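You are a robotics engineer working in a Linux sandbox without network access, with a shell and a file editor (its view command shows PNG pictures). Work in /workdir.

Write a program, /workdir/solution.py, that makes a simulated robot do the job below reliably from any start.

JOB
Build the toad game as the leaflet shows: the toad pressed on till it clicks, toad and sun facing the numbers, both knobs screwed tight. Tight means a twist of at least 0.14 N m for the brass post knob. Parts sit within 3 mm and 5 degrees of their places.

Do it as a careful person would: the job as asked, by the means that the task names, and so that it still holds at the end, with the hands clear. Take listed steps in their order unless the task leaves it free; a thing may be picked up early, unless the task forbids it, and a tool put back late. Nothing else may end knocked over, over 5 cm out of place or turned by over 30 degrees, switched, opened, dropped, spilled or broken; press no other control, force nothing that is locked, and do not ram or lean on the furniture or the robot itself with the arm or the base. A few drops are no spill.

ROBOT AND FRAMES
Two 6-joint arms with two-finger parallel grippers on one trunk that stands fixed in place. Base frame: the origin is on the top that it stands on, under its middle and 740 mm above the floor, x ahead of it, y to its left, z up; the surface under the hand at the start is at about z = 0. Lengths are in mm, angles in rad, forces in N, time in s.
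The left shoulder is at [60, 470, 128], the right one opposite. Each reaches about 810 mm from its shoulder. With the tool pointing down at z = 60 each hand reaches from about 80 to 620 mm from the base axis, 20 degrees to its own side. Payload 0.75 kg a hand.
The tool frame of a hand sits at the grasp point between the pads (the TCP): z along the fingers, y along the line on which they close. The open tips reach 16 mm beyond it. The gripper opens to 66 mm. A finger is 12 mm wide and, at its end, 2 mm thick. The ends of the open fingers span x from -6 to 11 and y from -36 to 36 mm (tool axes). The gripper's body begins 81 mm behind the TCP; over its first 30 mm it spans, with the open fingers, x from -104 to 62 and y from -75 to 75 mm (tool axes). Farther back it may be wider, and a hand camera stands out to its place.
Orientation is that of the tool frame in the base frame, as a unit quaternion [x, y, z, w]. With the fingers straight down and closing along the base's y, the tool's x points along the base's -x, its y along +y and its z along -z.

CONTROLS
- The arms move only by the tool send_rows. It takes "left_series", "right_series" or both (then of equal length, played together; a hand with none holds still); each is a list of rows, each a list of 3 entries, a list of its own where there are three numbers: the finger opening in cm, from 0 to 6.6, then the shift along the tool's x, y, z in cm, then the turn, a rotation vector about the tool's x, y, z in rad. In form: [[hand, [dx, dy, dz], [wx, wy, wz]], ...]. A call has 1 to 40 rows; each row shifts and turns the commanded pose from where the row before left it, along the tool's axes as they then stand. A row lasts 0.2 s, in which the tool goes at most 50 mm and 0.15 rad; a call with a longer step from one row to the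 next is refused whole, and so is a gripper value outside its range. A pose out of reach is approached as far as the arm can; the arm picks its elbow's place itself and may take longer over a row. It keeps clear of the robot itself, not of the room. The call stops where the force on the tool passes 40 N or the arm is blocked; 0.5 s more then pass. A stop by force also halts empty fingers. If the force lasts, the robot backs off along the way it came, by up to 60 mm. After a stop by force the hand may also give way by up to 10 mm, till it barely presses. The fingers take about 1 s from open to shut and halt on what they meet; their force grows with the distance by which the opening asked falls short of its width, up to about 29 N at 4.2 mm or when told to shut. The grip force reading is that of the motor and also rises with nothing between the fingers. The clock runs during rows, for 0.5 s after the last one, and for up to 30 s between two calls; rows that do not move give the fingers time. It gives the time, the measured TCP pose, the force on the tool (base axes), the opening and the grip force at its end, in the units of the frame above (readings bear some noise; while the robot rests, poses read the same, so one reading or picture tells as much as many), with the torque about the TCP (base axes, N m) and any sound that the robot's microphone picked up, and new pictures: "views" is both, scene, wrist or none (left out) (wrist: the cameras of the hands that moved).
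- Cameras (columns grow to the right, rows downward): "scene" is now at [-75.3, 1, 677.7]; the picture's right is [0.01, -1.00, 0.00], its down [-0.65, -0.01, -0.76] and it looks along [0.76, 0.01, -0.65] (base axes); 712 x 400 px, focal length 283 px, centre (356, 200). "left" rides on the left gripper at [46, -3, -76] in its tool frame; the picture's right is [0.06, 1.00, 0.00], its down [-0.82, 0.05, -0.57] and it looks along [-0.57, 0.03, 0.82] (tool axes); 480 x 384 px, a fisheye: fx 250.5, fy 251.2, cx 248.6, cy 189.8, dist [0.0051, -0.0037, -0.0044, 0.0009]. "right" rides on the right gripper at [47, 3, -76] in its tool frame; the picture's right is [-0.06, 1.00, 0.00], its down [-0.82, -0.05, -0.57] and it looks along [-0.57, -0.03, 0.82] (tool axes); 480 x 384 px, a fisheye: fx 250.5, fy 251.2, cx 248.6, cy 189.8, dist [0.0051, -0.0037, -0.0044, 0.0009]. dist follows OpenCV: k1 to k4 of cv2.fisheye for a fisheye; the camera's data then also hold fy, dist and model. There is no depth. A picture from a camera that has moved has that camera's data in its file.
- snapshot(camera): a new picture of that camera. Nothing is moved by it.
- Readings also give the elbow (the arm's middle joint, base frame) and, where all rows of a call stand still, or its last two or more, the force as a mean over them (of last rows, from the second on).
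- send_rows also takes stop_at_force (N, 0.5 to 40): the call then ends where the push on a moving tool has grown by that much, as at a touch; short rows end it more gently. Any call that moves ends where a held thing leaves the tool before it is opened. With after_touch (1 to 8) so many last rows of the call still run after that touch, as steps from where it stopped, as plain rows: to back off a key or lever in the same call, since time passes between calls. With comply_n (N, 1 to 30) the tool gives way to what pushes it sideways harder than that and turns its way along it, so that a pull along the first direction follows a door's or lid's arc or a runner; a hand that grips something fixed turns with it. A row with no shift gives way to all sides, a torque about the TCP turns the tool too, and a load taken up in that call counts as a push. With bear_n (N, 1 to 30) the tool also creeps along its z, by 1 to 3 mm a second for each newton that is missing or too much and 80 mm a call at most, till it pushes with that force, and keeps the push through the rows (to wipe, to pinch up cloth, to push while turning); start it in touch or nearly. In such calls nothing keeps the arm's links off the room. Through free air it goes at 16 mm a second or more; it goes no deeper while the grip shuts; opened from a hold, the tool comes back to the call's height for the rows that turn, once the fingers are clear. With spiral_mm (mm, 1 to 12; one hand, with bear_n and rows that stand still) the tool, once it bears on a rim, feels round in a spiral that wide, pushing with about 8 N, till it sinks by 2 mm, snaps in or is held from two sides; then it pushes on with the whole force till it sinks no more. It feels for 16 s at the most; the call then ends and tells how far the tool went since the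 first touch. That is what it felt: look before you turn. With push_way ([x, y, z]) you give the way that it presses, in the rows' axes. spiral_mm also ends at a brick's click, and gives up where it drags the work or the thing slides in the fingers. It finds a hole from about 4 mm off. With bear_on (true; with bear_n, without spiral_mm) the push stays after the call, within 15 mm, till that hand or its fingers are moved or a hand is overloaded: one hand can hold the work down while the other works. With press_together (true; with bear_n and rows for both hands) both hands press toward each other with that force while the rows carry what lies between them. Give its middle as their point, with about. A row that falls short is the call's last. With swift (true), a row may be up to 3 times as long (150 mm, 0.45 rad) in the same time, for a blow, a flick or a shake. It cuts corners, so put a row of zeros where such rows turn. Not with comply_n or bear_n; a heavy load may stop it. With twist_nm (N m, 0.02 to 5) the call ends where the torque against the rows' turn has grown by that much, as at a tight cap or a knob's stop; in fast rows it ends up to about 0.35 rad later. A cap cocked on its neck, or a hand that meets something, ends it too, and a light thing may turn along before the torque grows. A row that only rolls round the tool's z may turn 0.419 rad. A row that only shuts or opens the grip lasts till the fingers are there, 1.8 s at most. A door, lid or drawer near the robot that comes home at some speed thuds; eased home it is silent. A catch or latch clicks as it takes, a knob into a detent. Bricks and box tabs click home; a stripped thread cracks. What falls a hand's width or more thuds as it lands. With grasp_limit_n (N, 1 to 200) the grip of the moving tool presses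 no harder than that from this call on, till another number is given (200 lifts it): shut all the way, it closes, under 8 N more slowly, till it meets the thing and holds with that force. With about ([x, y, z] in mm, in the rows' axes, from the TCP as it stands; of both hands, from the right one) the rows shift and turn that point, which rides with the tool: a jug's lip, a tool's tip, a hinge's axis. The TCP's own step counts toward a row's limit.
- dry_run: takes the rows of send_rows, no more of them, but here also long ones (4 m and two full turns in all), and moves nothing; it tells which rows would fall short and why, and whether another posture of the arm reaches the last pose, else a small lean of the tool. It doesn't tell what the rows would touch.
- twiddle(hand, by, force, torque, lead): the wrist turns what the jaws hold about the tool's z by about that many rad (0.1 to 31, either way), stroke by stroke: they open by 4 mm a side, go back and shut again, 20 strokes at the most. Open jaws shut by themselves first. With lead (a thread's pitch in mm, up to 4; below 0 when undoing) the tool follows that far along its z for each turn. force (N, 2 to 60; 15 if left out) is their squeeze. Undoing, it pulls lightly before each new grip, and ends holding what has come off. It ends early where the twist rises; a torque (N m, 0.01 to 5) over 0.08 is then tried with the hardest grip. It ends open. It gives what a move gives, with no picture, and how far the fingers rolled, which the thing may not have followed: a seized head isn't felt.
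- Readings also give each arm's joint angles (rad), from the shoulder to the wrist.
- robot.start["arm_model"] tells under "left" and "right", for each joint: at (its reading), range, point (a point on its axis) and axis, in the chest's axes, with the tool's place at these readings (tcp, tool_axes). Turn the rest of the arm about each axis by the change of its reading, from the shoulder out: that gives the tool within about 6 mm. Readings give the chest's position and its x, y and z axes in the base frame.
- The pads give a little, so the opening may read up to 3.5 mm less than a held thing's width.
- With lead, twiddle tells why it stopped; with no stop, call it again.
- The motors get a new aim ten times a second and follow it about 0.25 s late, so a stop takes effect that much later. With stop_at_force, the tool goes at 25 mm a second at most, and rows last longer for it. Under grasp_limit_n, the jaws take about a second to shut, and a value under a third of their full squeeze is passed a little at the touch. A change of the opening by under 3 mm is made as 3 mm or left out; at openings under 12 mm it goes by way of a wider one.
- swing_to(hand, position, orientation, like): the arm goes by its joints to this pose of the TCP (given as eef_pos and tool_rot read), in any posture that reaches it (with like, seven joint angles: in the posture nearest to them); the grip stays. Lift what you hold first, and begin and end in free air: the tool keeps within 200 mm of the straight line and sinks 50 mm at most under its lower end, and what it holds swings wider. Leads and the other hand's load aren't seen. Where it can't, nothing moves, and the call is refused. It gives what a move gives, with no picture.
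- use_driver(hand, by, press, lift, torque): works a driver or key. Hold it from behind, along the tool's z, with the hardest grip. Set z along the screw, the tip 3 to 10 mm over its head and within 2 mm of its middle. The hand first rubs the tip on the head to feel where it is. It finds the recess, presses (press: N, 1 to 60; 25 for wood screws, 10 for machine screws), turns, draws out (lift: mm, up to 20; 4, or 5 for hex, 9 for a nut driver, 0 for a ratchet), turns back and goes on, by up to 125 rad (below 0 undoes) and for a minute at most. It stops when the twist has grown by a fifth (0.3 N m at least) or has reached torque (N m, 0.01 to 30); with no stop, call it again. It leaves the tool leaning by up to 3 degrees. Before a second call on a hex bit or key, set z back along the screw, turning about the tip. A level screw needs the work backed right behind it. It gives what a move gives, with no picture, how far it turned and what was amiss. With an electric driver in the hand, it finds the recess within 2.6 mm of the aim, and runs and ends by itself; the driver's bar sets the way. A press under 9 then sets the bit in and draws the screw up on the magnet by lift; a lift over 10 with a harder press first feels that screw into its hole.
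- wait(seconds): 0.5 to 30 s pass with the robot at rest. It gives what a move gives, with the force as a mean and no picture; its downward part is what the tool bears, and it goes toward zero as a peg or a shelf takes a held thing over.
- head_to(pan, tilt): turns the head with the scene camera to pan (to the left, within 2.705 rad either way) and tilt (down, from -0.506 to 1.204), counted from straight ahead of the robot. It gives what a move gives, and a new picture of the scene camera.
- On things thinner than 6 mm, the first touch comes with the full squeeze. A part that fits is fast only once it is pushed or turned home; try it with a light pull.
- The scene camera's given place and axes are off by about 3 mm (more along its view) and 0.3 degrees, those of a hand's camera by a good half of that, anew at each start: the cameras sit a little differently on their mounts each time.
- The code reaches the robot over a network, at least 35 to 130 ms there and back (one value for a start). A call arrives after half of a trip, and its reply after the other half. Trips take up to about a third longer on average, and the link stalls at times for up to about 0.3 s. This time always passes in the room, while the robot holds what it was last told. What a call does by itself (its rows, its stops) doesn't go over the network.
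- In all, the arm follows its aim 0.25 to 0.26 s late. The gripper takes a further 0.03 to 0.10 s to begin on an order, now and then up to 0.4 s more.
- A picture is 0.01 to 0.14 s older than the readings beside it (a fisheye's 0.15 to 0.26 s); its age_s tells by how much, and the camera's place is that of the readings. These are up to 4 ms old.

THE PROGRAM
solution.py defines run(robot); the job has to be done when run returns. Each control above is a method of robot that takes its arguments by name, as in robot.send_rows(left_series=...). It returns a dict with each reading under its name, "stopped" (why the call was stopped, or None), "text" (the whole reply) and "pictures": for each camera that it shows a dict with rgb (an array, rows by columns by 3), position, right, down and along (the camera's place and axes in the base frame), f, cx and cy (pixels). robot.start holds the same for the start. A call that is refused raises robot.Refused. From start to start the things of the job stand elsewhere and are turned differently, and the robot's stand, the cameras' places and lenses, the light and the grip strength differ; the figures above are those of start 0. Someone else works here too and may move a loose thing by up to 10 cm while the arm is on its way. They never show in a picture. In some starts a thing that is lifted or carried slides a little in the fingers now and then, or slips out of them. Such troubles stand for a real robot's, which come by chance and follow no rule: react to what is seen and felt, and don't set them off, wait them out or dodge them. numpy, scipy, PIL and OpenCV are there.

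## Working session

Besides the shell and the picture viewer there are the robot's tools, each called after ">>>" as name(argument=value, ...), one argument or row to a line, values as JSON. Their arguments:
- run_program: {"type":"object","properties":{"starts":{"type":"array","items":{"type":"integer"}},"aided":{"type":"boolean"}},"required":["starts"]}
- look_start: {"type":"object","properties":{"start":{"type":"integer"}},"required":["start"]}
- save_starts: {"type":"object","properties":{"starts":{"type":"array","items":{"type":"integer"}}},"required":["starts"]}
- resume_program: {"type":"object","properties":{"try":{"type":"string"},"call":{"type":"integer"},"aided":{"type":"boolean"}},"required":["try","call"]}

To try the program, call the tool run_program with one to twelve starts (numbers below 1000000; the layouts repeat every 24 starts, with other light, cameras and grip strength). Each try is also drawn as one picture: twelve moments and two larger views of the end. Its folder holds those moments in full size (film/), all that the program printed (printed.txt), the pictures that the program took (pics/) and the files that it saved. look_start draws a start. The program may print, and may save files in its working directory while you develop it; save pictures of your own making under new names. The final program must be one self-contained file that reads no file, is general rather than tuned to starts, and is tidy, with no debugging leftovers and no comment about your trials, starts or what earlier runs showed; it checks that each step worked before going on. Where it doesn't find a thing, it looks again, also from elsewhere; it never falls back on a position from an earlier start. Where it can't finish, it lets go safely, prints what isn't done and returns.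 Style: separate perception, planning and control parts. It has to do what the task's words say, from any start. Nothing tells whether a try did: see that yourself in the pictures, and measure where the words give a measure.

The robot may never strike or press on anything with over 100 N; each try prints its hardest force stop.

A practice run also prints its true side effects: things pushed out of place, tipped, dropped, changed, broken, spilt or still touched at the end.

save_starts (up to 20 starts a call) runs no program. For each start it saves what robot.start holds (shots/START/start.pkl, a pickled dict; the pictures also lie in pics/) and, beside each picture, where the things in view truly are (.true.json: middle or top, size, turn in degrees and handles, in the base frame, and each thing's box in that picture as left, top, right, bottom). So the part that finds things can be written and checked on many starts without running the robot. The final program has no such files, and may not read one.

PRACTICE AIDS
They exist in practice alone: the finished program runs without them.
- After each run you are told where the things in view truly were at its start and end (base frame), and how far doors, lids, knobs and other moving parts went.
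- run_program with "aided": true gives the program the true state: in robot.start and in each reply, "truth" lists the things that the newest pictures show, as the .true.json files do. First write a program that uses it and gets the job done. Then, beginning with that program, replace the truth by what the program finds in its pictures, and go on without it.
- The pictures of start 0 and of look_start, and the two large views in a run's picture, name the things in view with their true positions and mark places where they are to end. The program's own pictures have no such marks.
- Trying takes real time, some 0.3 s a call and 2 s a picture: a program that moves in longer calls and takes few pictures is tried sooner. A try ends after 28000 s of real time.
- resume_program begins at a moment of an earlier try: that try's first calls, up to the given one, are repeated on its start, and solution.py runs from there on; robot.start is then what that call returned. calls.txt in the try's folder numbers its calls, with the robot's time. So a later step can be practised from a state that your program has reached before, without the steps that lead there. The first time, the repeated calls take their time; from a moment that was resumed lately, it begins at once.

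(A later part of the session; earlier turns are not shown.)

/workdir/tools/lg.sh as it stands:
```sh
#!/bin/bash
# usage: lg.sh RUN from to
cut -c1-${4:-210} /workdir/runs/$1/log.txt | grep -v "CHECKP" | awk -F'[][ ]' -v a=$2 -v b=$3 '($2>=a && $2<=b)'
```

```bash
cd /workdir; cat src/g_routes.py
```

```text
Grasp = collections.namedtuple("Grasp", "pose width gape cost")
Hold = collections.namedtuple("Hold", "arm grasp cost")
Route = collections.namedtuple("Route", "cost hold way target taker", defaults=[None])


def pinches(places, yaws_deg, tilts_deg):
    """Tool poses that pinch from above at places: the line of closing is y turned by a yaw, and the hand leans about it."""
    return combos(places, turn(EZ, np.multiply(yaws_deg, DEG)), turn(EY, math.pi + np.multiply(tilts_deg, DEG)), shift(*-PAD))


def board_pinches(shape):
    """Pinches on a board's faces, along its upper and lower edge, and across it for when it lies flat."""
    yaws = (0, 180)[:3 - len(shape.symmetries)]
    reach = shape.high[0] - 17
    for x in np.linspace(-reach, reach, 9):
        top = 200 - shape.hit(np.array([x, 0, 200.0]), -EZ[None])[0]
        yield pinches(shift(x, 0, top - 12), yaws, span(-75, 75, 15)), 6.0, 20.0, abs(x) / 80
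        yield pinches(shift(x, 0, 12), yaws, span(90, 270, 30)), 6.0, 20.0, abs(x) / 80 + 1
        if top < 56 and abs(x) < 1 or top < 41:
            for face in SIGNS:
                lying = shift(x, 4.5 * face, top / 2) @ turn(EX, -face * math.pi / 2)
                yield pinches(lying, yaws, (0, 20, -20)), top, 16.0, abs(x) / 40 + 2


def part_pinches(kind):
    """Families of pinches on a thing: poses, width, spare opening, cost."""
    if kind == "deck":
        for z, cost in ((17.2, 0), (19, 1.5)):
            yield pinches(shift(0, 30, z), (0, 180), span(-30, 30, 7.5)), 14.0, 18.0, cost
    elif kind == "toad":
        for z, cost in ((11.5, 0), (14, 0.3)):
            for skew in (0, 12, -12, 24, -24):
                yield pinches(shift(z=z), (90 + skew, 270 + skew), span(-40, 40, 10)), 45.2, 20.0, cost + abs(skew) / 8
    elif kind == "wheel":
        for z, roll, cost in ((11, 0, 0), (13, 0, 0.5), (15, 0, 1.5), (14, 12, 2.5), (14, -12, 2.5)):
            yield pinches(shift(z=z) @ turn(EX, roll * DEG), 0, span(-40, 40, 10)), 21.6, 18.0, cost
        yield pinches(shift(z=WHEEL_HUB_Z) @ turn(EX, math.pi / 4) @ shift(z=11), (0, 180), span(-20, 20, 10)), 2.8, 13.0, 2
    elif kind == "knob":
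        for z, spare, cost in ((9.5, 16, 0), (11.5, 16, 0.5), (13.5, 9, 3), (15, 9, 6)):
            yield pinches(shift(z=z), 0, span(-50, 50, 10)) @ shift(PAD[0]), 25.4, spare, cost
        yield pinches(shift(z=5), 0, span(60, 300, 30)), 25.4, 16.0, 2
        yield pinches(shift(z=9.3) @ turn(EX, math.pi / 2), (0, 180), (0, 30, -30)), 18.7, 16.0, 3
    elif kind == "bridge":
        yield pinches(shift(z=33), 0, span(-50, 50, 10)), 11.8, 18.0, 0
        for roll in (15, -15, 28, -28, 40, -40):
            yield pinches(shift(z=33) @ turn(EX, roll * DEG), 0, span(-30, 30, 15)), 12.0, 18.0, (roll / 15) ** 2
        for side, back in itertools.product(SIGNS, (2.5, 5.5)):
            foot = shift(26 * side, 0, 6.4)
            yield combos(foot, turns(EY, 20), pinches(shift(z=back), 0, 0)), 14.7, 16.0, 1.5 + back / 5
            yield combos(foot, turns(EZ, 45, -45, 45), turns(EX, 15, -150, 150), pinches(shift(z=back), 90, 0)), 14.7, 14.0, 1.5 + back / 5
    else:
        yield from board_pinches(SHAPES[kind])


@functools.cache
def grasps_of(kind):
    """The ways to take a thing, but for its symmetries, in which the open hand gets to it untouched."""
    grasps, shape = [], SHAPES[kind]
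    for poses, width, spare, cost in part_pinches(kind):
        gape = min(width + spare, OPEN)
        balls = np.vstack([BODY_BALLS, finger_balls(width + (8 if kind == "toad" else 3))])
        for T in poses:
            if min(np.min(shape.depth(apply(T @ shift(z=-back), balls[:, :3])) - balls[:, 3]) for back in (0, 10, 20)) > -0.5:
                grasps.append(Grasp(T, width, gape, cost))
    return grasps


def strain(postures):
    """How awkward postures are: near the joints' ends, or stretched out."""
    room = np.minimum(postures - JOINT_LOW, JOINT_HIGH - postures)
    return np.sum(np.exp(-room / 0.12), axis=-1) + 3 * np.exp(-room[..., 2] / 0.25)


def awkwardness(kind, grasp):
    """How ill a grasp suits the fitting of an upright thing."""
    lever, lean = norm(apply(grasp.pose, PAD)[:2]), math.acos(np.clip(-grasp.pose[2, 2], -1, 1))
    if kind == "knob":
        return 0.0 if lean < 7 * DEG and norm(apply(grasp.pose, PAD * EZ)[:2]) < 3 else math.inf
    return lever / 12 * (kind != "deck") + (lean / (25 * DEG)) ** 2


def hindrance(kind, grasp):
    """How ill a grasp suits a further leg; it is worst if a small thing cannot be set down with it."""
    tips = finger_balls(grasp.gape)
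    grounded = np.min(apply(grasp.pose, tips[:, :3])[:, 2] - tips[:, 3]) < 0.6 or grasp.pose[2, 2] > -0.4
    return 4 * (1 + grasp.pose[2, 2]) + 12 * (grounded and kind in SMALL)


class Router:
    """Finds the cheapest way of a thing to its goal: in one hand, by way of a resting place, or from hand to hand."""
    REST_COST, HANDOVER_COST, DETOUR_COST = 7.0, 7.0, 14.0

    def __init__(self, planner, thing, goal, depth):
        self.planner, self.thing, self.goal, self.depth = planner, thing, goal, depth
        self.arms, self.obstacles = planner.arms, planner.obstacles(without=[thing])
        self.grasps = list(grasps_of(thing.kind))
        if thing.held:
            width = thing.carrier.width
            self.grasps.append(Grasp(inv(thing.in_hand), width, min(width + 14, OPEN), 0.0))
        self.poses = np.array([grasp.pose for grasp in self.grasps])
        self.symmetries = np.array(thing.shape.symmetries)
        self.takes = np.array([grasp.cost for grasp in self.grasps], float)
        for failed in thing.failed_grasps:
            unlike = np.linalg.norm((self.symmetries[:, None] @ self.poses - failed) * (20, 20, 20, 1), axis=(2, 3)).min(0)
            self.takes += 5 * np.exp(-(unlike / 8) ** 2)
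        self.retakes = np.where(np.arange(len(self.grasps)) < len(grasps_of(thing.kind)), self.takes, np.inf)

    def holds(self, T, rise, checked=True):
        """For the thing at a pose, by arm and grasp: what it costs to be there, and which symmetry does best."""
        tools = combos(T, self.symmetries, self.poses)
        gapes = np.tile([grasp.gape for grasp in self.grasps], len(self.symmetries))
        margins = np.tile(np.where(self.retakes < np.inf, 1.0, -GRAZE), len(self.symmetries))
        costs = np.full((2, len(tools)), np.inf)
        down = np.flatnonzero(tools[:, 2, 2] < -0.4)
        stages = np.array([tools[down], tools[down] @ shift(z=-BACK_OFF), moved(tools[down], rise * EZ)])
        for arm, cost in zip(self.arms, costs):
            postures = arm.linkage.joints(stages)
            sound = np.abs(postures - postures[0]).max(axis=(0, 2)) < 0.8
            cost[down[sound]] = strain(postures[:, sound]).max(0) + 2 * (1 + tools[down[sound], 2, 2])
            for gape in set(gapes[down[sound]]) if checked else ():
                figure, mine = Figure(arm.linkage, gape), sound & (gapes[down] == gape)
                gaps = self.obstacles.gaps(figure.centres(postures[0, mine]), figure.radii)
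                tips = figure.radii < 2.6
                gap = np.minimum(gaps[:, tips].min(1) + 0.5, gaps[:, ~tips].min(1))
                free = gap > margins[down[mine]]
                gap[free] = np.minimum(gap[free], self.obstacles.clearance(figure, postures[1, mine][free]) - 2)
                cost[down[mine]] += np.where(gap > margins[down[mine]], 5 * np.exp(-gap.clip(0) / 2.5), np.inf)
        costs = costs.reshape(2, len(self.symmetries), -1)
        return costs.min(1), costs.argmin(1)

    def hold(self, a, g, symmetry=0, cost=0.0):
        grasp = self.grasps[g]
        return Hold(self.arms[a], grasp._replace(pose=self.symmetries[symmetry] @ grasp.pose), cost)

    def rests(self):
        """Upright poses on flat ground with room all round."""
        shape, xs, ys, cell, poses = self.thing.shape, (290, 660), (-400, 400), 2.5, []
        if self.thing.kind not in SMALL:
            return []
        grid = grid_poses(xs, ys, cell)[:, :3, 3]
        grid[:, 2] = self.planner.scene.ground(grid)[0]
        heights = self.obstacles.floor(grid).reshape(len(span(*xs, cell)), -1)
        level = (ndimage.morphological_gradient(heights, 2) < 1) & (np.abs(heights - grid[:, 2].reshape(heights.shape)) < 1)
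        distances = cell * ndimage.distance_transform_edt(np.pad(level, 1))[1:-1, 1:-1]
        for yaw in np.eye(4)[None] if self.thing.kind == "knob" else turns(EZ, 45, 0, 359 / min(len(shape.symmetries), 2)):
            outline = np.unique(np.round(apply(yaw, shape_balls(shape)[:, :3])[:, :2] / cell).astype(int), axis=0)
            room = np.min([np.roll(distances, -offset, (0, 1)) for offset in outline], axis=0).ravel()
            spots = grid[room > 4][np.argsort((np.abs(grid[:, 1]) + grid[:, 0] - 4 * np.minimum(room, 14))[room > 4])]
            while len(spots):
                poses.append(moved(yaw, spots[0]))
                spots = spots[np.linalg.norm(spots - spots[0], axis=1) > 10 + 0.12 * abs(spots[0, 1]) + 24 * (spots[0, 2] < 30)]
        return poses

    def by_rest(self, starts, ends):
        """By arm and grasp: the cost of going on by way of a resting place, and that place."""
        def onward(T, checked):
            costs, symmetries = self.holds(T, LIFT, checked)
            return costs + self.REST_COST + np.min(costs + self.retakes + ends), symmetries

        best, places = np.full(ends.shape, np.inf), np.zeros((*ends.shape, 4, 4))
        hopes = [(np.min(starts + onward(T, False)[0]), T) for T in self.rests()]
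        for hope, T in sorted(hopes, key=lambda pair: pair[0])[:60]:
            if hope >= np.min(starts + best):
                break
            costs, symmetries = onward(T, True)
            better = costs < best
            best[better], places[better] = costs[better], T @ self.symmetries[symmetries[better]]
        return best, places

    def apart(self, giver, taker):
        """Whether two hands can hold the thing together, and each can back off."""
        def balls(grasp):
            hand = np.vstack([BODY_BALLS, finger_balls(grasp.gape), finger_balls(grasp.width)])
            return apply(grasp.pose, hand[:, :3]), hand[:, 3], grasp.pose[:3, 2]

        (a, radii, way_a), (b, _, way_b) = balls(giver), balls(taker)
        needed = (radii + np.minimum(radii, 7))[:, None] + radii + np.minimum(radii, 7)
        return all(np.all(cdist(a - back_a * way_a, b - back_b * way_b) > needed) for back_a, back_b in ((0, 0), (25, 0), (0, 25)))

    def meeting(self, giver, taker):
        """The cost and the pose at which the thing best passes from one hold to the other."""
        spins = np.array([pose(R) for R in Rotation.random(500, random_state=0).as_matrix()])
        spots = [shift(x, y, z) for x in (390, 470) for y in (-90, 0, 90) for z in (200, 270)]
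        poses = combos(spots, np.vstack([turns(EZ, 10), spins]), shift(*-self.thing.shape.centre))
        costs, postures, figures = np.zeros(len(poses)), [], []
        for hold in (giver, taker):
            tools = poses @ hold.grasp.pose
            q = hold.arm.linkage.joints(np.array([tools, tools @ shift(z=-BACK_OFF)]))
            sound = np.abs(q[0] - q[1]).max(1) < 0.6
            costs += np.where(sound, strain(q).max(0) + 1.5 * (1 + tools[:, 2, 2]) + 0.4 * np.abs(q[0, :, 3]), np.inf)
            postures.append(q)
            figures.append(Figure(hold.arm.linkage, hold.grasp.gape, self.thing.shape, inv(hold.grasp.pose)))
        costs += poses[:, 2, 3] / 200
        for k in np.argsort(costs)[:40]:
            if costs[k] < np.inf and all(self.obstacles.clearance(figure, q[:, k]).min() > 25 for figure, q in zip(figures, postures)):
                a, b = (figure.centres(q[0, k])[:len(UPPER_BALLS) + len(FOREARM_BALLS)] for figure, q in zip(figures, postures))
                if cdist(a, b).min() > 110:
                    return costs[k] / 2, poses[k]
        return np.inf, None

    def by_handover(self, starts, symmetries, ends):
        pairs = [(starts[a, i] + ends[1 - a, j], a, i, j) for a in (0, 1)
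                 for i in np.flatnonzero(starts[a] < np.inf) for j in np.flatnonzero(ends[1 - a] < np.inf)]
        best, tried = Route(np.inf, None, None, None), 0
        for cost, a, i, j in sorted(pairs)[:6000]:
            if cost + self.HANDOVER_COST + 2 > best.cost or tried > 30:
                break
            giver = self.hold(a, i, symmetries[a, i])
            for taker in (self.hold(1 - a, j, k) for k in range(0, len(self.symmetries), len(self.symmetries) // 9 + 1)):
                if self.apart(giver.grasp, taker.grasp):
                    tried += 1
                    extra, T = self.meeting(giver, taker)
                    if cost + self.HANDOVER_COST + extra < best.cost:
                        best = Route(cost + self.HANDOVER_COST + extra, giver, "hand over", T, taker)
        return best

    def route(self, last_way=None):
        """The hold to begin with and what to do with it next: fit the thing, rest it or hand it over."""
        thing = self.thing
        if thing.held:
            starts, symmetries = np.full((2, len(self.grasps)), np.inf), np.zeros((2, len(self.grasps)), int)
            starts[self.arms.index(thing.carrier.arm), -1] = 0
        else:
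            starts, symmetries = self.holds(thing.T, LIFT)
            starts += self.takes
        ends, turned = self.holds(self.goal, self.depth + 15)
        ends += [awkwardness(thing.kind, grasp) for grasp in self.grasps]

        def cheapest(way, costs, targets):
            a, g = np.unravel_index(np.argmin(starts + costs), costs.shape)
            return Route(starts[a, g] + costs[a, g], self.hold(a, g, symmetries[a, g]), way, targets[a, g])

        routes = [cheapest("fit", ends, self.goal @ self.symmetries[turned])]
        if routes[0].cost > starts.min() + ends.min() + self.REST_COST:
            onward = self.DETOUR_COST + np.array([hindrance(thing.kind, grasp) for grasp in self.grasps])
            detours = np.minimum(ends, onward + np.minimum(ends.min(1, keepdims=True), self.DETOUR_COST))
            routes.append(cheapest("rest", *self.by_rest(starts, detours)))
            again = np.minimum(ends, detours + 2 * self.DETOUR_COST * (last_way == "hand over"))
            routes.append(self.by_handover(starts, symmetries, again + self.retakes))
        best = min(routes, key=lambda route: route.cost)
        if best.cost == np.inf:
            raise Trouble(f"there is no way to bring the {thing.kind} to its place")
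        return best

    def cost(self):
        try:
            return self.route().cost
        except Trouble:
            return math.inf
```

```bash
cd /workdir; cat src/d_scene.py
```

```text
# How far a fit may move a thing: mm along and degrees about its own axes.
FLAT = ((30, 30, 0.02), (0.01, 0.01, 15))
SETTLED = ((2.5, 2.5, 0.02), (0.01, 0.01, 1.5))
STEADY = ((1.2, 1.2, 0.02), (0.01, 0.01, 0.45))
SEATED = ((0.5, 0.5, 0.15), (0.15, 0.15, 0.25))
THREADED = ((0.15, 0.15, 1.5), 0.02)
RESTING, LEANING, FAST = (4.0, 5.0), (2.5, 2.0), (0.02, 0.02)
FURNITURE = ("cabinet", "board tray", "deck tray")
SMALL = ("toad", "wheel", "bridge", "knob")
# Ranges of x and y: the table, and where each small thing is looked for first.
TABLE = np.array([(120.0, 760.0), (-600.0, 600.0)])
HAUNTS = {"bridge": ((500, 740), (130, 520)), **dict.fromkeys(("toad", "wheel", "knob"), ((420, 720), (-550, -110)))}


@functools.cache
def lies_of(kind, fallen):
    """The poses in which a thing may lie on a spot: upright, or in any way."""
    shape = SHAPES[kind]
    stances = turns(EX, 15, -90, 90) if kind in RACKS else np.eye(4) if kind == "deck" else shape.stances()
    stances = stances if fallen or kind == "bridge" else np.eye(4)
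    yaws = np.eye(4) if kind == "knob" and not fallen else turns(EZ, 10 if kind in SMALL else 5)
    return combos(slide(EZ, (0, DECK_REST_Z - TRAY_Z) if kind == "deck" else 0), shape.laid(combos(yaws, stances)))


class Grip:
    """What carries a held thing: the pads of a hand, between which it may slide and turn a little; a board only in their plane."""

    def __init__(self, arm):
        self.arm, self.link, self.width = arm, Link(shift(*PAD)), arm.opening
        self.play = ((2.5, 0.5, 2.5), (1.2, 4.0, 1.2))

    def square_up(self, thing):
        """Lays a board that is pinched by its faces flat against the pads."""
        T = shift(*-PAD) @ thing.in_hand
        if thing.kind in RACKS and abs(T[1, 1]) > 0.9:
            T = pose(rotation(np.cross(T[:3, 1] * np.sign(T[1, 1]), EY))) @ T
            self.link.set(shift(*PAD))
            thing.link.set(moved(T, -T[1, 3] * EY))
            self.play = ((2.5, 0.8, 2.5), (0.3, 4.0, 0.3))

    def renew(self):
        """From now on the thing may sit otherwise in the fingers than earlier views show it."""
        self.link = copy.copy(self.link)

    @property
    def chain(self):
        return self.arm.chain + [self.link]

    @property
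    def free(self):
        return {self.link: self.play, **self.arm.free}


class Thing:
    """A thing of the job; its link leads from what carries it: the base, another thing or a grip."""

    def __init__(self, kind, T=np.eye(4), carrier=None):
        self.kind, self.shape = kind, SHAPES[kind]
        self.link, self.carrier, self.failed_grasps = Link(T), carrier, []
        self.looseness = STEADY if kind == "cabinet" else SETTLED

    @property
    def chain(self):
        return ([] if self.carrier is None else self.carrier.chain) + [self.link]

    @property
    def T(self):
        return chain_pose(self.chain)

    @property
    def middle(self):
        return apply(self.T, self.shape.centre)

    @property
    def free(self):
        return {self.link: self.looseness, **({} if self.carrier is None else self.carrier.free)}

    @property
    def held(self):
        return isinstance(self.carrier, Grip)

    @property
    def in_hand(self):
        """The pose of a held thing in the tool's frame."""
        return self.carrier.link.T @ self.link.T

    def as_now(self):
        """The thing as a picture shows it: if it is held, a twin that stays behind when the arm moves on."""
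        if not self.held:
            return self
        twin = copy.copy(self)
        twin.carrier = copy.copy(self.carrier)
        twin.carrier.arm = copy.copy(self.carrier.arm)
        return twin

    def put(self, T):
        self.link.set(inv(chain_pose(self.chain[:-1])) @ T)

    def pass_to(self, carrier, looseness):
        T, self.carrier, self.looseness = self.T, carrier, looseness
        self.put(T)

    def pin(self, spot):
        """Takes the thing as built in on a spot."""
        self.carrier, self.looseness = spot.base, SEATED
        self.put(spot.T)
        self.link.pinned = True


class Spot:
    """A pose for a thing, which goes along with the thing that it is on."""

    def __init__(self, base, T):
        self.base, self.place = base, T if base is None else inv(base.T) @ T

    @property
    def T(self):
        return self.place if self.base is None else self.base.T @ self.place

    def tool(self, thing, height, aside=np.zeros(3)):
        """The tool's pose that has a held thing at a height over this pose."""
        return self.T @ shift(*aside + height * EZ) @ inv(thing.in_hand)

    def misses(self, thing):
        """Where a thing's marks are, counted from where they should be."""
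        marks = thing.shape.marks
        return min((apply(inv(self.T) @ thing.T @ S, marks) - marks for S in thing.shape.symmetries), key=norm)

    def seats(self, thing):
        """Whether a thing sits here; a knob does so as soon as it stands on its stud."""
        return bool(np.all(np.abs(self.misses(thing)) < ((6, 6, 12) if thing.kind == "knob" else (3.5, 3.5, 3))))


def grid_poses(xs, ys, step):
    return combos(slide(EX, span(*xs, step)), slide(EY, span(*ys, step)))


class Scene:
    """What is known of the things on the table."""

    def __init__(self):
        self.things = []

    def all(self, *kinds):
        return [thing for thing in self.things if thing.kind in kinds]

    def one(self, kind):
        return self.all(kind)[0]

    def forget(self, thing):
        """Takes a thing as lost; its pose stays that at which it was last."""
        thing.pass_to(None, RESTING)
        self.things = [other for other in self.things if other is not thing]

    def balance(self, view):
        """Takes the colour of the bare table as the picture's white, if enough of it shows."""
        points = grid_poses((100, 690), (-560, 560), 16)[:, :3, 3] + 0.5 * EZ
        colours = lookup(view.picture.rgb, view.pixels(points[view.in_sight(points)])).astype(float) + 2
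        red, blue = np.log(colours[:, 0] / colours[:, 1]), np.log(colours[:, 2] / colours[:, 1])
        colours = colours[(np.abs(red - 0.11) < 0.14) & (np.abs(blue + 0.22) < 0.14) & (colours[:, 1] > 80)]
        if len(colours) >= 25:
            view.picture.white = np.median(colours / colours[:, 1:2], axis=0) * np.percentile(colours[:, 1], 60)

    @staticmethod
    def evidence(views, thing):
        """How well the views bear out a thing's pose: the shares of its edges and of its colours."""
        matches = [EdgeMatch(view, thing) for view in views]
        for match in matches:
            match.seek(2)
        shares, areas = np.transpose([view.colour_share(thing) for view in views])
        plain = thing.kind in ("leaflet", "board tray", "deck tray")
        return support(matches), 1.0 if plain else shares @ areas / (areas.sum() + 5)

    def locate(self, thing, views, poses, looseness=FLAT, keep=4, least_shown=0.0, **options):
        """Puts a thing at the best of many poses (base frame) at which enough of it shows; returns the evidence for it."""
        for view in views:
            view.items = view.others(thing) + [thing.as_now()]
        trials = []
        for T in best_poses(views, thing, poses, keep, **options):
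            thing.put(T)
            fit([(view, thing) for view in views], {thing.link: looseness}, COARSE_FIT[1:])
            thing.link.accept(looseness)
            shown = not least_shown or any(view.share_shown(thing) > least_shown for view in views)
            trials.append((self.evidence(views, thing) if shown else (0, 0), thing.link.home))
        evidence, T = max(trials, key=lambda trial: trial[0][0] + 0.6 * trial[0][1])
        thing.link.set(T)
        return evidence

    def find_in_hand(self, thing, views):
        """Finds a thing that may have slid or turned in the fingers: a little, by much, or also out of their plane."""
        start = thing.link.T
        trials = [(self.evidence(views, thing)[0] + 0.08, start)]
        for mm, deg, step, twist in ((12, 30, 3, 0), (30, 90, 3, 0), (9, 30, 6, 42))[:2 + (thing.kind in SMALL)]:
            spins = turns(EZ, 7 * deg / 30, -deg, deg) if thing.kind == "toad" and not twist else np.eye(4)
            slides = combos(slide(EX, span(-mm, mm, 3)), slide(EZ, span(-mm, mm, 3)), turns(EY, step, -deg, deg),
                            turns(EX, 7, -twist, twist), turns(EZ, 14, -twist, twist))
            edges, _ = self.locate(thing, views, combos(chain_pose(thing.carrier.chain), slides, start, spins), (1.5, 2.0))
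            trials.append((edges, thing.link.T))
            if max(trial[0] for trial in trials) > 0.66:
                break
        best = max(trials, key=lambda trial: trial[0])[1]
        thing.link.set(best)
        if best is not start:
            thing.carrier.square_up(thing)

    def find_near(self, thing, view):
        """Finds a large thing again that may have been moved: a little, or else by much; returns whether it was found."""
        start = thing.T
        for mm, deg, step in ((30, 15, 6), (130, 70, 8)):
            if self.locate(thing, [view], combos(start, grid_poses((-mm, mm), (-mm, mm), step), turns(EZ, step / 2, -deg, deg)))[0] > 0.55:
                return True
        thing.put(start)
        return False

    def ground(self, points):
        """The height of the flat surface that lies on top at each point, and the thing that it belongs to."""
        heights, owners = np.zeros(len(points)), np.full(len(points), None)
        for thing in self.all(*FURNITURE, "deck"):
            local, slab = apply(inv(thing.T), points), thing.shape.solids[0].corners
            top = thing.T[2, 3] + slab[:, 2].max()
            over = np.all(np.abs(local[:, :2]) < slab[:, :2].max(0), axis=1) & (heights < top) & (not thing.held)
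            heights[over], owners[over] = top, thing
        return heights, owners

    def spots(self, xs, ys, step):
        """Points of the ground within a rectangle on which nothing known stands, and the leaflet does not lie."""
        points = grid_poses(xs, ys, step)[:, :3, 3]
        points[:, 2] = self.ground(points)[0]
        for thing in self.things:
            height, room = (0, 18) if thing.kind == "leaflet" else (9, 2)
            points = points[thing.shape.depth(apply(inv(thing.T), points + height * EZ)) > room]
        return points

    def perches(self, thing):
        """Poses off the ground in which a lost thing may be: about where it was last, or in or on its places."""
        step, centre = next(step for step in STEPS if step.kind == thing.kind), thing.shape.centre
        seeds = np.vstack([thing.T[None], combos(self.one(step.base).T, step.places, slide(EZ, span(0, step.lips[0], 4)))])
        return combos(grid_poses((-12, 12), (-12, 12), 6), seeds, shift(*centre), turns(EX, 8, -24, 24), turns(EY, 6, -18, 18),
                      turns(EZ, 6, -12, 12), shift(*-centre))

    def search(self, thing, views, spots, fallen):
        """Looks for a thing at many spots, in each way that it may lie; if it is found, it joins the scene."""
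        colour = collections.Counter(thing.shape.skin_colour).most_common(1)[0][0]
        middles, hints, last = spots + min(thing.shape.centre[2], 12) * EZ, np.zeros(len(spots)), thing.T
        for view in views:
            near = cv2.dilate(view.picture.colour_map(colour), np.ones((25, 25) if thing.kind == "bridge" else (7, 7), np.uint8))
            hints += lookup(near, view.pixels(middles)) * view.in_sight(middles)
        lies = lies_of(thing.kind, fallen)
        spots = spots[np.argsort(-hints)[:min(np.sum(hints > 0.4), 600000 // len(lies))]]
        searches = [(combos([pose(position=spot) for spot in spots], lies), dict(keep=20, cell=60))][:len(spots)]
        trials = []
        for poses, options in searches + ([(self.perches(thing), dict(keep=8))] if fallen else []):
            edges, colours = self.locate(thing, views, poses, RESTING, least_shown=0.45, **options)
            trials += [(edges + 0.6 * colours, thing.T)] if edges > 0.62 and colours > 0.45 else []
        thing.put(max(trials, key=lambda trial: trial[0])[1] if trials else last)
        if trials:
            self.set_down(thing)
            self.things.append(thing)
        for view in views:
            view.items = view.others(thing) + ([thing] if trials else [])
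        return bool(trials)

    def set_down(self, thing):
        """Lets a thing rest on what lies under it: quite flat, if it nearly is."""
        thing.put(min(thing.T @ thing.shape.symmetries, key=tilt_of))
        heights, owners = self.ground(thing.middle[None])
        level = tilt_of(thing.T) < 3 * DEG and abs(thing.T[2, 3] - heights[0]) < 2.5
        if level:
            thing.put(flat(*thing.T[:2, 3], yaw_of(thing.T), heights[0]))
        thing.pass_to(owners[0], SETTLED if level else LEANING)

    def find_large_things(self, view):
        """Finds the cabinet, the deck, the trays and the leaflet in a view of the whole table."""
        def find(kind, *factors):
            thing = Thing(kind)
            edges, colours = self.locate(thing, [view], combos(*factors), keep=6)
            if edges < 0.55 or colours < 0.35:
                raise Trouble(f"the {kind} was not found")
            self.things.append(thing)
            return thing

        self.things = []
        find("cabinet", grid_poses((380, 640), (-160, 160), 9), turns(EZ, 5))
        deck = find("deck", grid_poses((360, 600), (-450, -150), 8), turns(EZ, 5), shift(z=DECK_REST_Z))
        tray = find("deck tray", deck.T, grid_poses((-12, 12), (-68, -32), 4), turns(EZ, 2, -6, 6), shift(z=-DECK_REST_Z))
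        deck.pass_to(tray, SETTLED)
        find("leaflet", grid_poses((130, 260), (-220, 220), 7), turns(EZ, 3, 60, 120))
        tray = find("full board tray", grid_poses((420, 600), (180, 440), 7), turns(EZ, 4, 40, 140))
        tray.kind, tray.shape = "board tray", SHAPES["board tray"]
        boards = [Thing(kind, shift(0, y, TRAY_Z), tray) for kind, ys in RACKS.items() for y in ys]
        self.things += boards
        view.items += boards

    @staticmethod
    def orient(view, landmark, link, reach_deg):
        """Turns a link of the view's camera, which may be off by some degrees, till a landmark fits."""
        camera, start, trials = view.T, link.T, []
        pan, roll = span(-reach_deg, reach_deg, 0.6) * DEG, span(-reach_deg, reach_deg, 1.5) * DEG
        poses = combos(camera, turn(EX, pan), turn(EY, pan), turn(EZ, roll), inv(camera) @ landmark.T)
        before = chain_pose(view.chain[:view.chain.index(link)])
        for T in best_poses([view], landmark, poses, keep=4, blur=2.2):
            link.T = inv(before) @ landmark.T @ inv(T) @ before @ start
            trials.append((support(fit([(view, landmark)], {link: (15, reach_deg)}, COARSE_FIT)), link.T))
            link.T = start
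        quality, link.T = max(trials, key=lambda trial: trial[0])
        return quality

    def align(self, view, link):
        """Shifts a link of the view's camera, which may be off by a centimetre, till the thing that shows most fits, with all on it."""
        groups, extents = collections.defaultdict(list), collections.Counter()
        for _, thing in self.sightings([view]):
            if not thing.held:
                groups[thing.chain[0]].append((view, thing))
                extents[thing.chain[0]] += view.edges(thing)[1].sum()
        if max(extents.values(), default=0) < 600:
            return
        offsets, trials = [*7 * np.eye(3), *-7 * np.eye(3), *itertools.product((4.5, -4.5), repeat=3)], []
        for link.T in [link.T, np.eye(4), *(shift(*offset) for offset in offsets)]:
            trials.append((support(fit(groups[max(extents, key=extents.get)], view.free, COARSE_FIT)) + 0.04 * (not trials), link.T))
            if trials[-1][0] > 0.83:
                break
        link.T = max(trials, key=lambda trial: trial[0])[1]

    def sightings(self, views, reach=520):
        """The pairs of a view and a thing that lies near enough before its camera."""
        pairs = []
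        for view in views:
            for thing in (item for item in view.items if isinstance(item, Thing) and item.kind != "leaflet"):
                local = apply(inv(view.T), thing.middle)
                near = view.picture.lens is None or norm(local) < min(reach, 12 * thing.shape.radius)
                if near and local[2] > -thing.shape.radius:
                    pairs.append((view, thing))
        return pairs

    def refine(self, views, spreads=FINE_FIT, loose=()):
        """Fits the cameras and the things in sight to the views; `loose` frees more links, or frees them more."""
        sightings, free = self.sightings(views), {}
        for owner in [*views, *(thing for _, thing in sightings)]:
            free.update(owner.free)
        matches = fit(sightings, {**free, **dict(loose)}, spreads)
        for _, thing in sightings:
            for link, looseness in thing.free.items():
                link.accept(looseness)
        return matches
```

```bash
cd /workdir; tools/lg.sh 051_start160 505 640 170 | head -170
```

```text
[506 722 1016] sight knob True [0.89 0.94] (366.9 62.3 87.2 | -0.6 0.4 150.0) 
[506 722 1016] ROUTE knob left fit 0.3 pad[ 3  1 11] lean1 w25 (327.4 198.9 106.0 | -0.0 0.0 165.3) None
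[509 729 1025] sight knob True [0.86 0.99] (544.7 574.9 24.2 | 0.8 -1.2 149.9) 
[510 731 1026] sight knob True [0.78 0.98] (544.6 574.8 23.7 | 1.2 -1.3 149.9) 
[510 731 1026] observed 1 x 0.1..0.3 y 0.2..0.4 z 23.7..23.7 (-0.31 0.26 0.46 | 0.67 1.31 -0.11) None
[516 736 1032] lowered (-0.20 0.92 -3.25 | 0.04 -0.33 0.25) [0.  0.1 8.6]
[519 740 1035] ===== build_in toad
[521 741 1037] table [('cabinet', 0.89), ('deck tray', 0.94), ('leaflet', 0.82), ('board tray', 0.89)]
[521 741 1037] ROUTE toad right fit 9.4 pad[ 0  0 14] lean30 w45 (399.4 75.7 66.0 | 0.0 -0.0 90.2) None
[525 748 1042] sight toad False [0.21 0.43] (621.0 -168.9 5.0 | -0.0 0.0 85.8) 
[525 748 1042]   true toad [592.0, -153.0, 34.0] 84.0 0 [5.0, 62.0] believed (621.0 -168.9 5.0 | -0.0 0.0 85.8) [ 624. -169.   33.]
[525 748 1042] PRINT Trouble: the toad is not where it was.
[526 748 1043] table [('cabinet', 0.89), ('deck tray', 0.92), ('leaflet', 0.8), ('board tray', 0.89)]
[530 757 1052] search toad True (594.5 -157.3 9.3 | -0.8 -2.4 87.9) [0.8  0.87]
[533 764 1061] search toad True (593.3 -160.0 5.0 | 0.0 0.0 86.1) [0.63 0.87]
[533 764 1061] ROUTE toad right fit 10.2 pad[ 0  0 14] lean30 w45 (397.3 77.4 66.1 | 0.0 0.1 90.3) None
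[537 775 1069] sight toad True [0.71 0.91] (591.3 -159.3 5.0 | 0.0 -0.0 84.7) 
[540 778 1071] sight toad True [0.72 0.89] (590.9 -159.3 5.0 | 0.0 -0.0 83.8) 
[544 782 1074] settle miss right 1.4 [ 1.1 -0.7 -0. ] [ 6.8  4.2 -1.7] q [ 0.57  0.71  1.26 -0.22  0.67  0.4 ] dq [-1.  1. -1. -5. -3.  6.] bias [ 1. -2.  3. -5. -1.  4.]
[545 784 1076] fingers 0 [47.6]
[548 786 1079] in hand (-0.00 0.00 0.00 | 0.00 0.00 0.00)
[548 786 1079] sight toad True [0.68 0.95] (588.0 -161.2 23.1 | 1.4 1.0 83.4) 
[548 786 1080] ROUTE toad right fit 4.8 pad[ 0 -1 13] lean31 w48 (398.1 74.9 66.0 | -0.0 -0.0 89.5) None
[552 793 1088] in hand (0.00 0.00 -0.00 | 0.00 0.00 0.00)
[552 793 1088] sight toad True [0.68 0.91] (397.8 74.4 90.4 | 0.7 0.1 89.2) 
[559 808 1107] in hand (0.00 0.00 0.00 | 0.00 0.00 0.00)
[559 808 1107] sight toad True [0.68 0.9 ] (399.4 75.4 89.2 | 0.0 -1.0 91.5) 
[559 808 1107] observed 3 x -0.7..0.3 y -0.7..0.3 z 22.6..23.4 (-0.82 0.49 -1.18 | -1.34 0.06 -1.14) [0.94 0.96]
[565 817 1115] settle miss right 0.9 [-0.1 -0.8 -0.1] [ -4.7 -10.9  -2.7] q [ 1.12  0.84  0.76 -0.38  1.17  0.81] dq [-1. -0.  0.  2.  4.  1.] bias [ -2.  -3.  20.   1. -
[569 819 1119] watch x -0.9..-0.7 y 0.1..0.2 z 14.8..15.0 | x -0.9..-0.4 y -0.5..-0.0 z 14.2..15.1 [0.63 0.89]
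[579 827 1129] watch x -0.4..-0.3 y 0.7..0.7 z 14.4..14.6 | x -1.0..-0.9 y 1.0..1.2 z 14.9..15.5 [0.64 0.9 ]
[580 827 1130] slow swing 1.8
[585 832 1135] watch x 0.2..0.2 y 0.0..0.0 z 15.4..15.5 | x 0.2..0.4 y 0.2..0.4 z 13.2..13.6 [0.66 0.91]
[586 832 1137] slow swing 1.9
[590 838 1141] lowered (-2.47 0.62 -3.10 | 0.04 -0.28 -0.09) [ 5.1 12.1  0. ]
[594 840 1145] watch x 0.8..0.8 y -0.5..-0.4 z 8.8..9.1 | x -0.1..0.6 y 0.0..0.7 z 7.6..10.3 [0.7 0.9]
[605 849 1156] watch x -0.4..-0.3 y -0.4..-0.2 z 15.5..15.6 | x -0.4..0.2 y -0.2..0.3 z 14.4..14.9 [0.69 0.87]
[610 854 1161] lowered (-4.00 -1.75 -1.83 | 0.10 -0.44 0.31) [ 4.8 11.1  1.2]
[614 856 1166] watch x -0.8..-0.5 y -3.2..-2.9 z 8.5..9.0 | x -2.0..-1.3 y -0.3..0.4 z 8.3..12.1 [0.59 0.84]
[622 863 1176] watch x 0.1..0.2 y 1.0..1.1 z 13.9..14.0 | x -1.5..2.0 y -0.8..2.3 z 13.9..15.1 [0.64 0.83]
[634 873 1188] watch x -0.3..-0.3 y 1.6..1.6 z 13.5..13.6 | x -1.2..1.0 y 0.5..2.5 z 13.7..14.1 [0.67 0.83]
[635 873 1190] slow swing 1.6
```

```bash
cd /workdir; tools/lg.sh 051_start160 636 800 190 | head -90; cat tools/x_full.py; ls tools
```

```text
[642 879 1200] watch x 0.4..0.4 y 1.0..1.1 z 15.9..16.0 | x -0.1..1.9 y 0.3..2.1 z 15.5..16.2 [0.66 0.83]
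[643 879 1202] slow swing 1.7
[650 887 1210] settle miss right 1.3 [0.5 1.  2.3] [-1.6 -1.3 -1.2] q [ 1.17  0.87  0.73 -0.55  1.2   1.04] dq [ 0. -0. -5. -2. -1.  5.] bias [-1.  2.  9.  2. -5.  2.]
[654 889 1218] watch x 1.1..1.3 y 0.2..0.4 z 17.0..17.6 | x -1.2..3.3 y -0.1..3.9 z 11.4..12.8 [0.53 0.84]
[655 889 1222] slow swing 2.0
[663 898 1237] lowered (-3.45 0.80 -6.35 | -0.51 -0.37 0.12) [-3.5 -8.6  2.3]
[667 900 1245] watch x 1.1..1.3 y 1.8..2.0 z 11.8..12.5 | x -0.3..2.1 y 1.8..4.0 z 10.5..12.7 [0.7  0.82]
[668 902 1249] PRINT Trouble: the toad sits askew in the hand.
[672 906 1258] table [('cabinet', 0.89), ('deck tray', 0.92), ('leaflet', 0.82), ('board tray', 0.87)]
[672 906 1259] ROUTE toad right rest 15.0 pad[ 0 -4 12] lean39 w48 (427.5 110.0 66.0 | 0.0 0.0 135.0) None
[675 912 1270] in hand (0.00 0.00 0.00 | 0.00 0.00 0.00)
[675 912 1270] sight toad True [0.69 0.88] (426.3 108.3 87.8 | 0.7 -0.5 135.8) 
[678 916 1282] in hand (0.45 0.47 -0.75 | -0.27 -0.29 -1.15)
[678 916 1283] sight toad True [0.68 0.86] (426.2 108.0 88.3 | 0.4 -1.1 137.2) 
[678 916 1283] observed 2 x -1.3..0.8 y 1.4..3.2 z 21.6..22.7 (2.27 0.22 -3.78 | -15.39 9.07 -16.42) [0.93 0.93]
[684 924 1295] lowered (-0.89 -0.85 -1.24 | -0.24 -0.01 -0.16) [-1.8 -3.3  1.7]
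[687 928 1301] ROUTE toad left fit 2.4 pad[ 0  0 14] lean0 w45 (400.0 74.7 66.1 | 0.1 -0.1 90.1) None
[692 938 1312] sight toad True [0.7  0.97] (428.9 110.3 66.1 | 0.0 0.2 135.9) 
[693 940 1314] settle miss left 3.5 [-1.5 -0.2  3.1] [ 0.2 -0.7  2.2] q [ 0.78  0.59  1.09 -0.    1.47 -1.57] dq [ 1. -4. -4.  4. 10. -8.] bias [ 0. -0. -0.  3.  6.  5.]
[695 941 1317] sight toad True [0.67 0.96] (426.8 110.3 66.3 | -0.1 0.2 136.3) 
[697 945 1322] fingers 0 [41.6]
[700 947 1328] in hand (0.00 0.00 0.00 | 0.00 0.00 0.00)
[700 947 1328] sight toad True [0.72 0.9 ] (425.6 112.0 87.0 | 0.1 -0.8 135.9) 
[700 947 1328] ROUTE toad left fit 2.7 pad[ 0  0 10] lean0 w42 (397.3 74.4 66.2 | -0.0 -0.1 90.5) None
[703 952 1338] in hand (0.00 0.00 0.00 | 0.00 0.00 0.00)
[703 952 1338] sight toad True [0.65 0.87] (398.1 74.9 93.0 | -0.0 -0.4 89.9) 
[710 968 1368] in hand (0.00 0.00 0.00 | 0.00 0.00 0.00)
[710 968 1369] sight toad True [0.59 0.92] (397.3 75.2 89.8 | -0.1 -1.7 90.0) 
[710 968 1369] observed 3 x -0.3..-0.0 y 1.1..1.3 z 22.9..24.2 (0.56 0.18 -1.05 | 1.14 0.01 0.57) [0.89 0.96]
[720 979 1389] watch x 0.6..0.6 y 0.3..0.3 z 15.8..15.9 | x 0.3..0.3 y 0.1..0.1 z 15.2..15.6 [0.65 0.87]
[721 979 1391] slow swing 1.7
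[725 984 1398] lowered (0.46 -0.26 -0.89 | -0.12 0.21 0.02) [0.5 0.2 0.6]
[729 986 1406] watch x 0.2..0.2 y -0.5..-0.5 z 5.8..6.1 | x -0.2..0.5 y -0.6..0.0 z 5.1..5.7 [0.63 0.91]
[732 989 1413] lowered (1.25 0.20 -4.59 | -0.27 0.14 0.03) [-3.3  4.1  3.7]
[732 989 1413] INSERTED toad x -0.2..-0.2 y -1.2..-1.2 z 2.0..2.3
[738 994 1421] watch x -0.2..-0.2 y -1.2..-1.2 z 2.0..2.3 | x -0.4..0.2 y -0.3..0.2 z 1.3..2.8 [0.79 0.94]
[738 994 1422] sight toad True [0.78 0.94] (398.8 74.4 68.5 | 1.1 1.1 89.1) x -0.9..0.2 y -0.6..0.4 z 1.2..3.0
[738 994 1422] PRINT Trouble: the toad does not sit in its place.
[743 1000 1429] table [('cabinet', 0.9), ('deck tray', 0.93), ('leaflet', 0.8), ('board tray', 0.89)]
[745 1000 1432] watch x -0.4..0.7 y -0.2..0.7 z 0.9..2.8 | x -0.8..0.4 y -0.4..0.7 z 0.8..2.3 [0.83 0.92]
[745 1000 1433] sight toad True [0.83 0.92] (398.5 74.7 67.8 | 1.0 0.7 88.9) x -0.8..0.5 y -0.4..0.7 z 0.8..2.2
[745 1000 1433]   true cabinet [423.0, 79.0, 59.0] 91.0 0 [0.0, 117.0] believed (429.4 73.9 0.0 | 0.0 0.0 90.2) [429.  74.  58.]
[745 1000 1433]   true toad [396.0, 80.0, 96.0] 90.0 0 [67.0, 124.0] believed (398.7 74.8 66.2 | -0.0 -0.0 90.3) [402.  75.  94.]
[755 1017 1455] REPLY send_rows None | ["left joints allow a turn about the tool's z of: [0.873, -5.061]", 'heard: snap']
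[758 1020 1460] ===== build_in wheel
[760 1022 1462] table [('cabinet', 0.9), ('deck tray', 0.93), ('leaflet', 0.8), ('board tray', 0.86)]
[760 1022 1466] ROUTE wheel right rest 14.5 pad[ 0  0 15] lean30 w22 (420.0 17.5 66.0 | 0.0 0.0 -90.0) None
[764 1034 1480] sight wheel True [0.75 0.94] (605.3 -223.8 5.0 | -0.0 -0.0 -24.1) 
[765 1036 1481] settle miss right 3.0 [0.9 2.3 1.7] [-6.2 -3.8  1.5] q [ 0.6   0.74  1.16 -0.54  1.03 -1.9 ] dq [ 2.  1. -8.  3. -0. -3.] bias [-1.  1.  0.  4.  1. -2.]
[767 1038 1483] sight wheel True [0.75 0.95] (605.1 -224.0 5.0 | -0.0 -0.0 -24.3) 
[771 1042 1487] fingers 0 [19.8]
[774 1045 1491] sight wheel True [0.8  0.93] (604.9 -225.0 32.1 | 0.7 0.9 -24.1) 
[774 1045 1493] ROUTE wheel right rest 12.5 pad[ 0  0 13] lean31 w20 (417.5 20.0 66.0 | 0.0 0.0 90.0) None
[779 1065 1518] sight wheel True [0.88 0.94] (414.9 18.6 88.6 | 1.1 0.3 91.0) 
[783 1072 1527] sight wheel True [0.82 0.93] (415.3 18.7 88.1 | 1.0 -0.2 90.8) 
[783 1072 1527] observed 2 x -1.3..-1.2 y 1.9..3.0 z 21.6..21.8 (1.90 0.42 -2.58 | 1.67 -0.71 -0.15) [0.92 0.89]
[789 1078 1534] lowered (1.93 1.18 -2.03 | -0.19 -0.10 -0.08) [ 1.7 -0.2  4.1]
[792 1082 1537] ROUTE wheel left fit 3.6 pad[ 0  0 13] lean20 w22 (475.5 74.4 73.1 | 0.0 0.1 90.1) None
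[797 1096 1547] sight wheel True [0.94 0.96] (419.1 20.8 66.1 | 0.0 -0.1 89.6) 
[800 1098 1551] sight wheel True [0.94 0.95] (417.0 21.9 66.3 | 0.1 -0.1 88.7) 
verbose(); Job.ATTEMPTS=4
@guarded
def run(robot): finish(fresh(robot))
__pycache__
all.sh
build.py
crop.py
dev.py
ed.py
hook.py
kin.py
lg.sh
m1.py
m2.py
m3.py
m4.py
m5.py
m6.py
m7.py
m8.py
mm.py
mont.py
mv.py
old_geometry.py
old_vision.py
plot.py
rp.py
sim.py
t1.py
t10.py
t11.py
t12.py
t13.py
t14.py
t15.py
t16.py
t17.py
t18.py
t19.py
t2.py
t20.py
t21.py
t22.py
t23.py
t24.py
t25.py
t26.py
t27.py
t28.py
t3.py
t30.py
t4.py
t5.py
t6.py
t7.py
t8.py
t9.py
tab.py
x_drag.py
x_err.py
x_fit.py
x_fric.py
x_full.py
x_k2.py
x_k3.py
x_knob.py
x_lag.py
x_model.py
x_near.py
x_r.py
x_survey.py
x_wig.py
```

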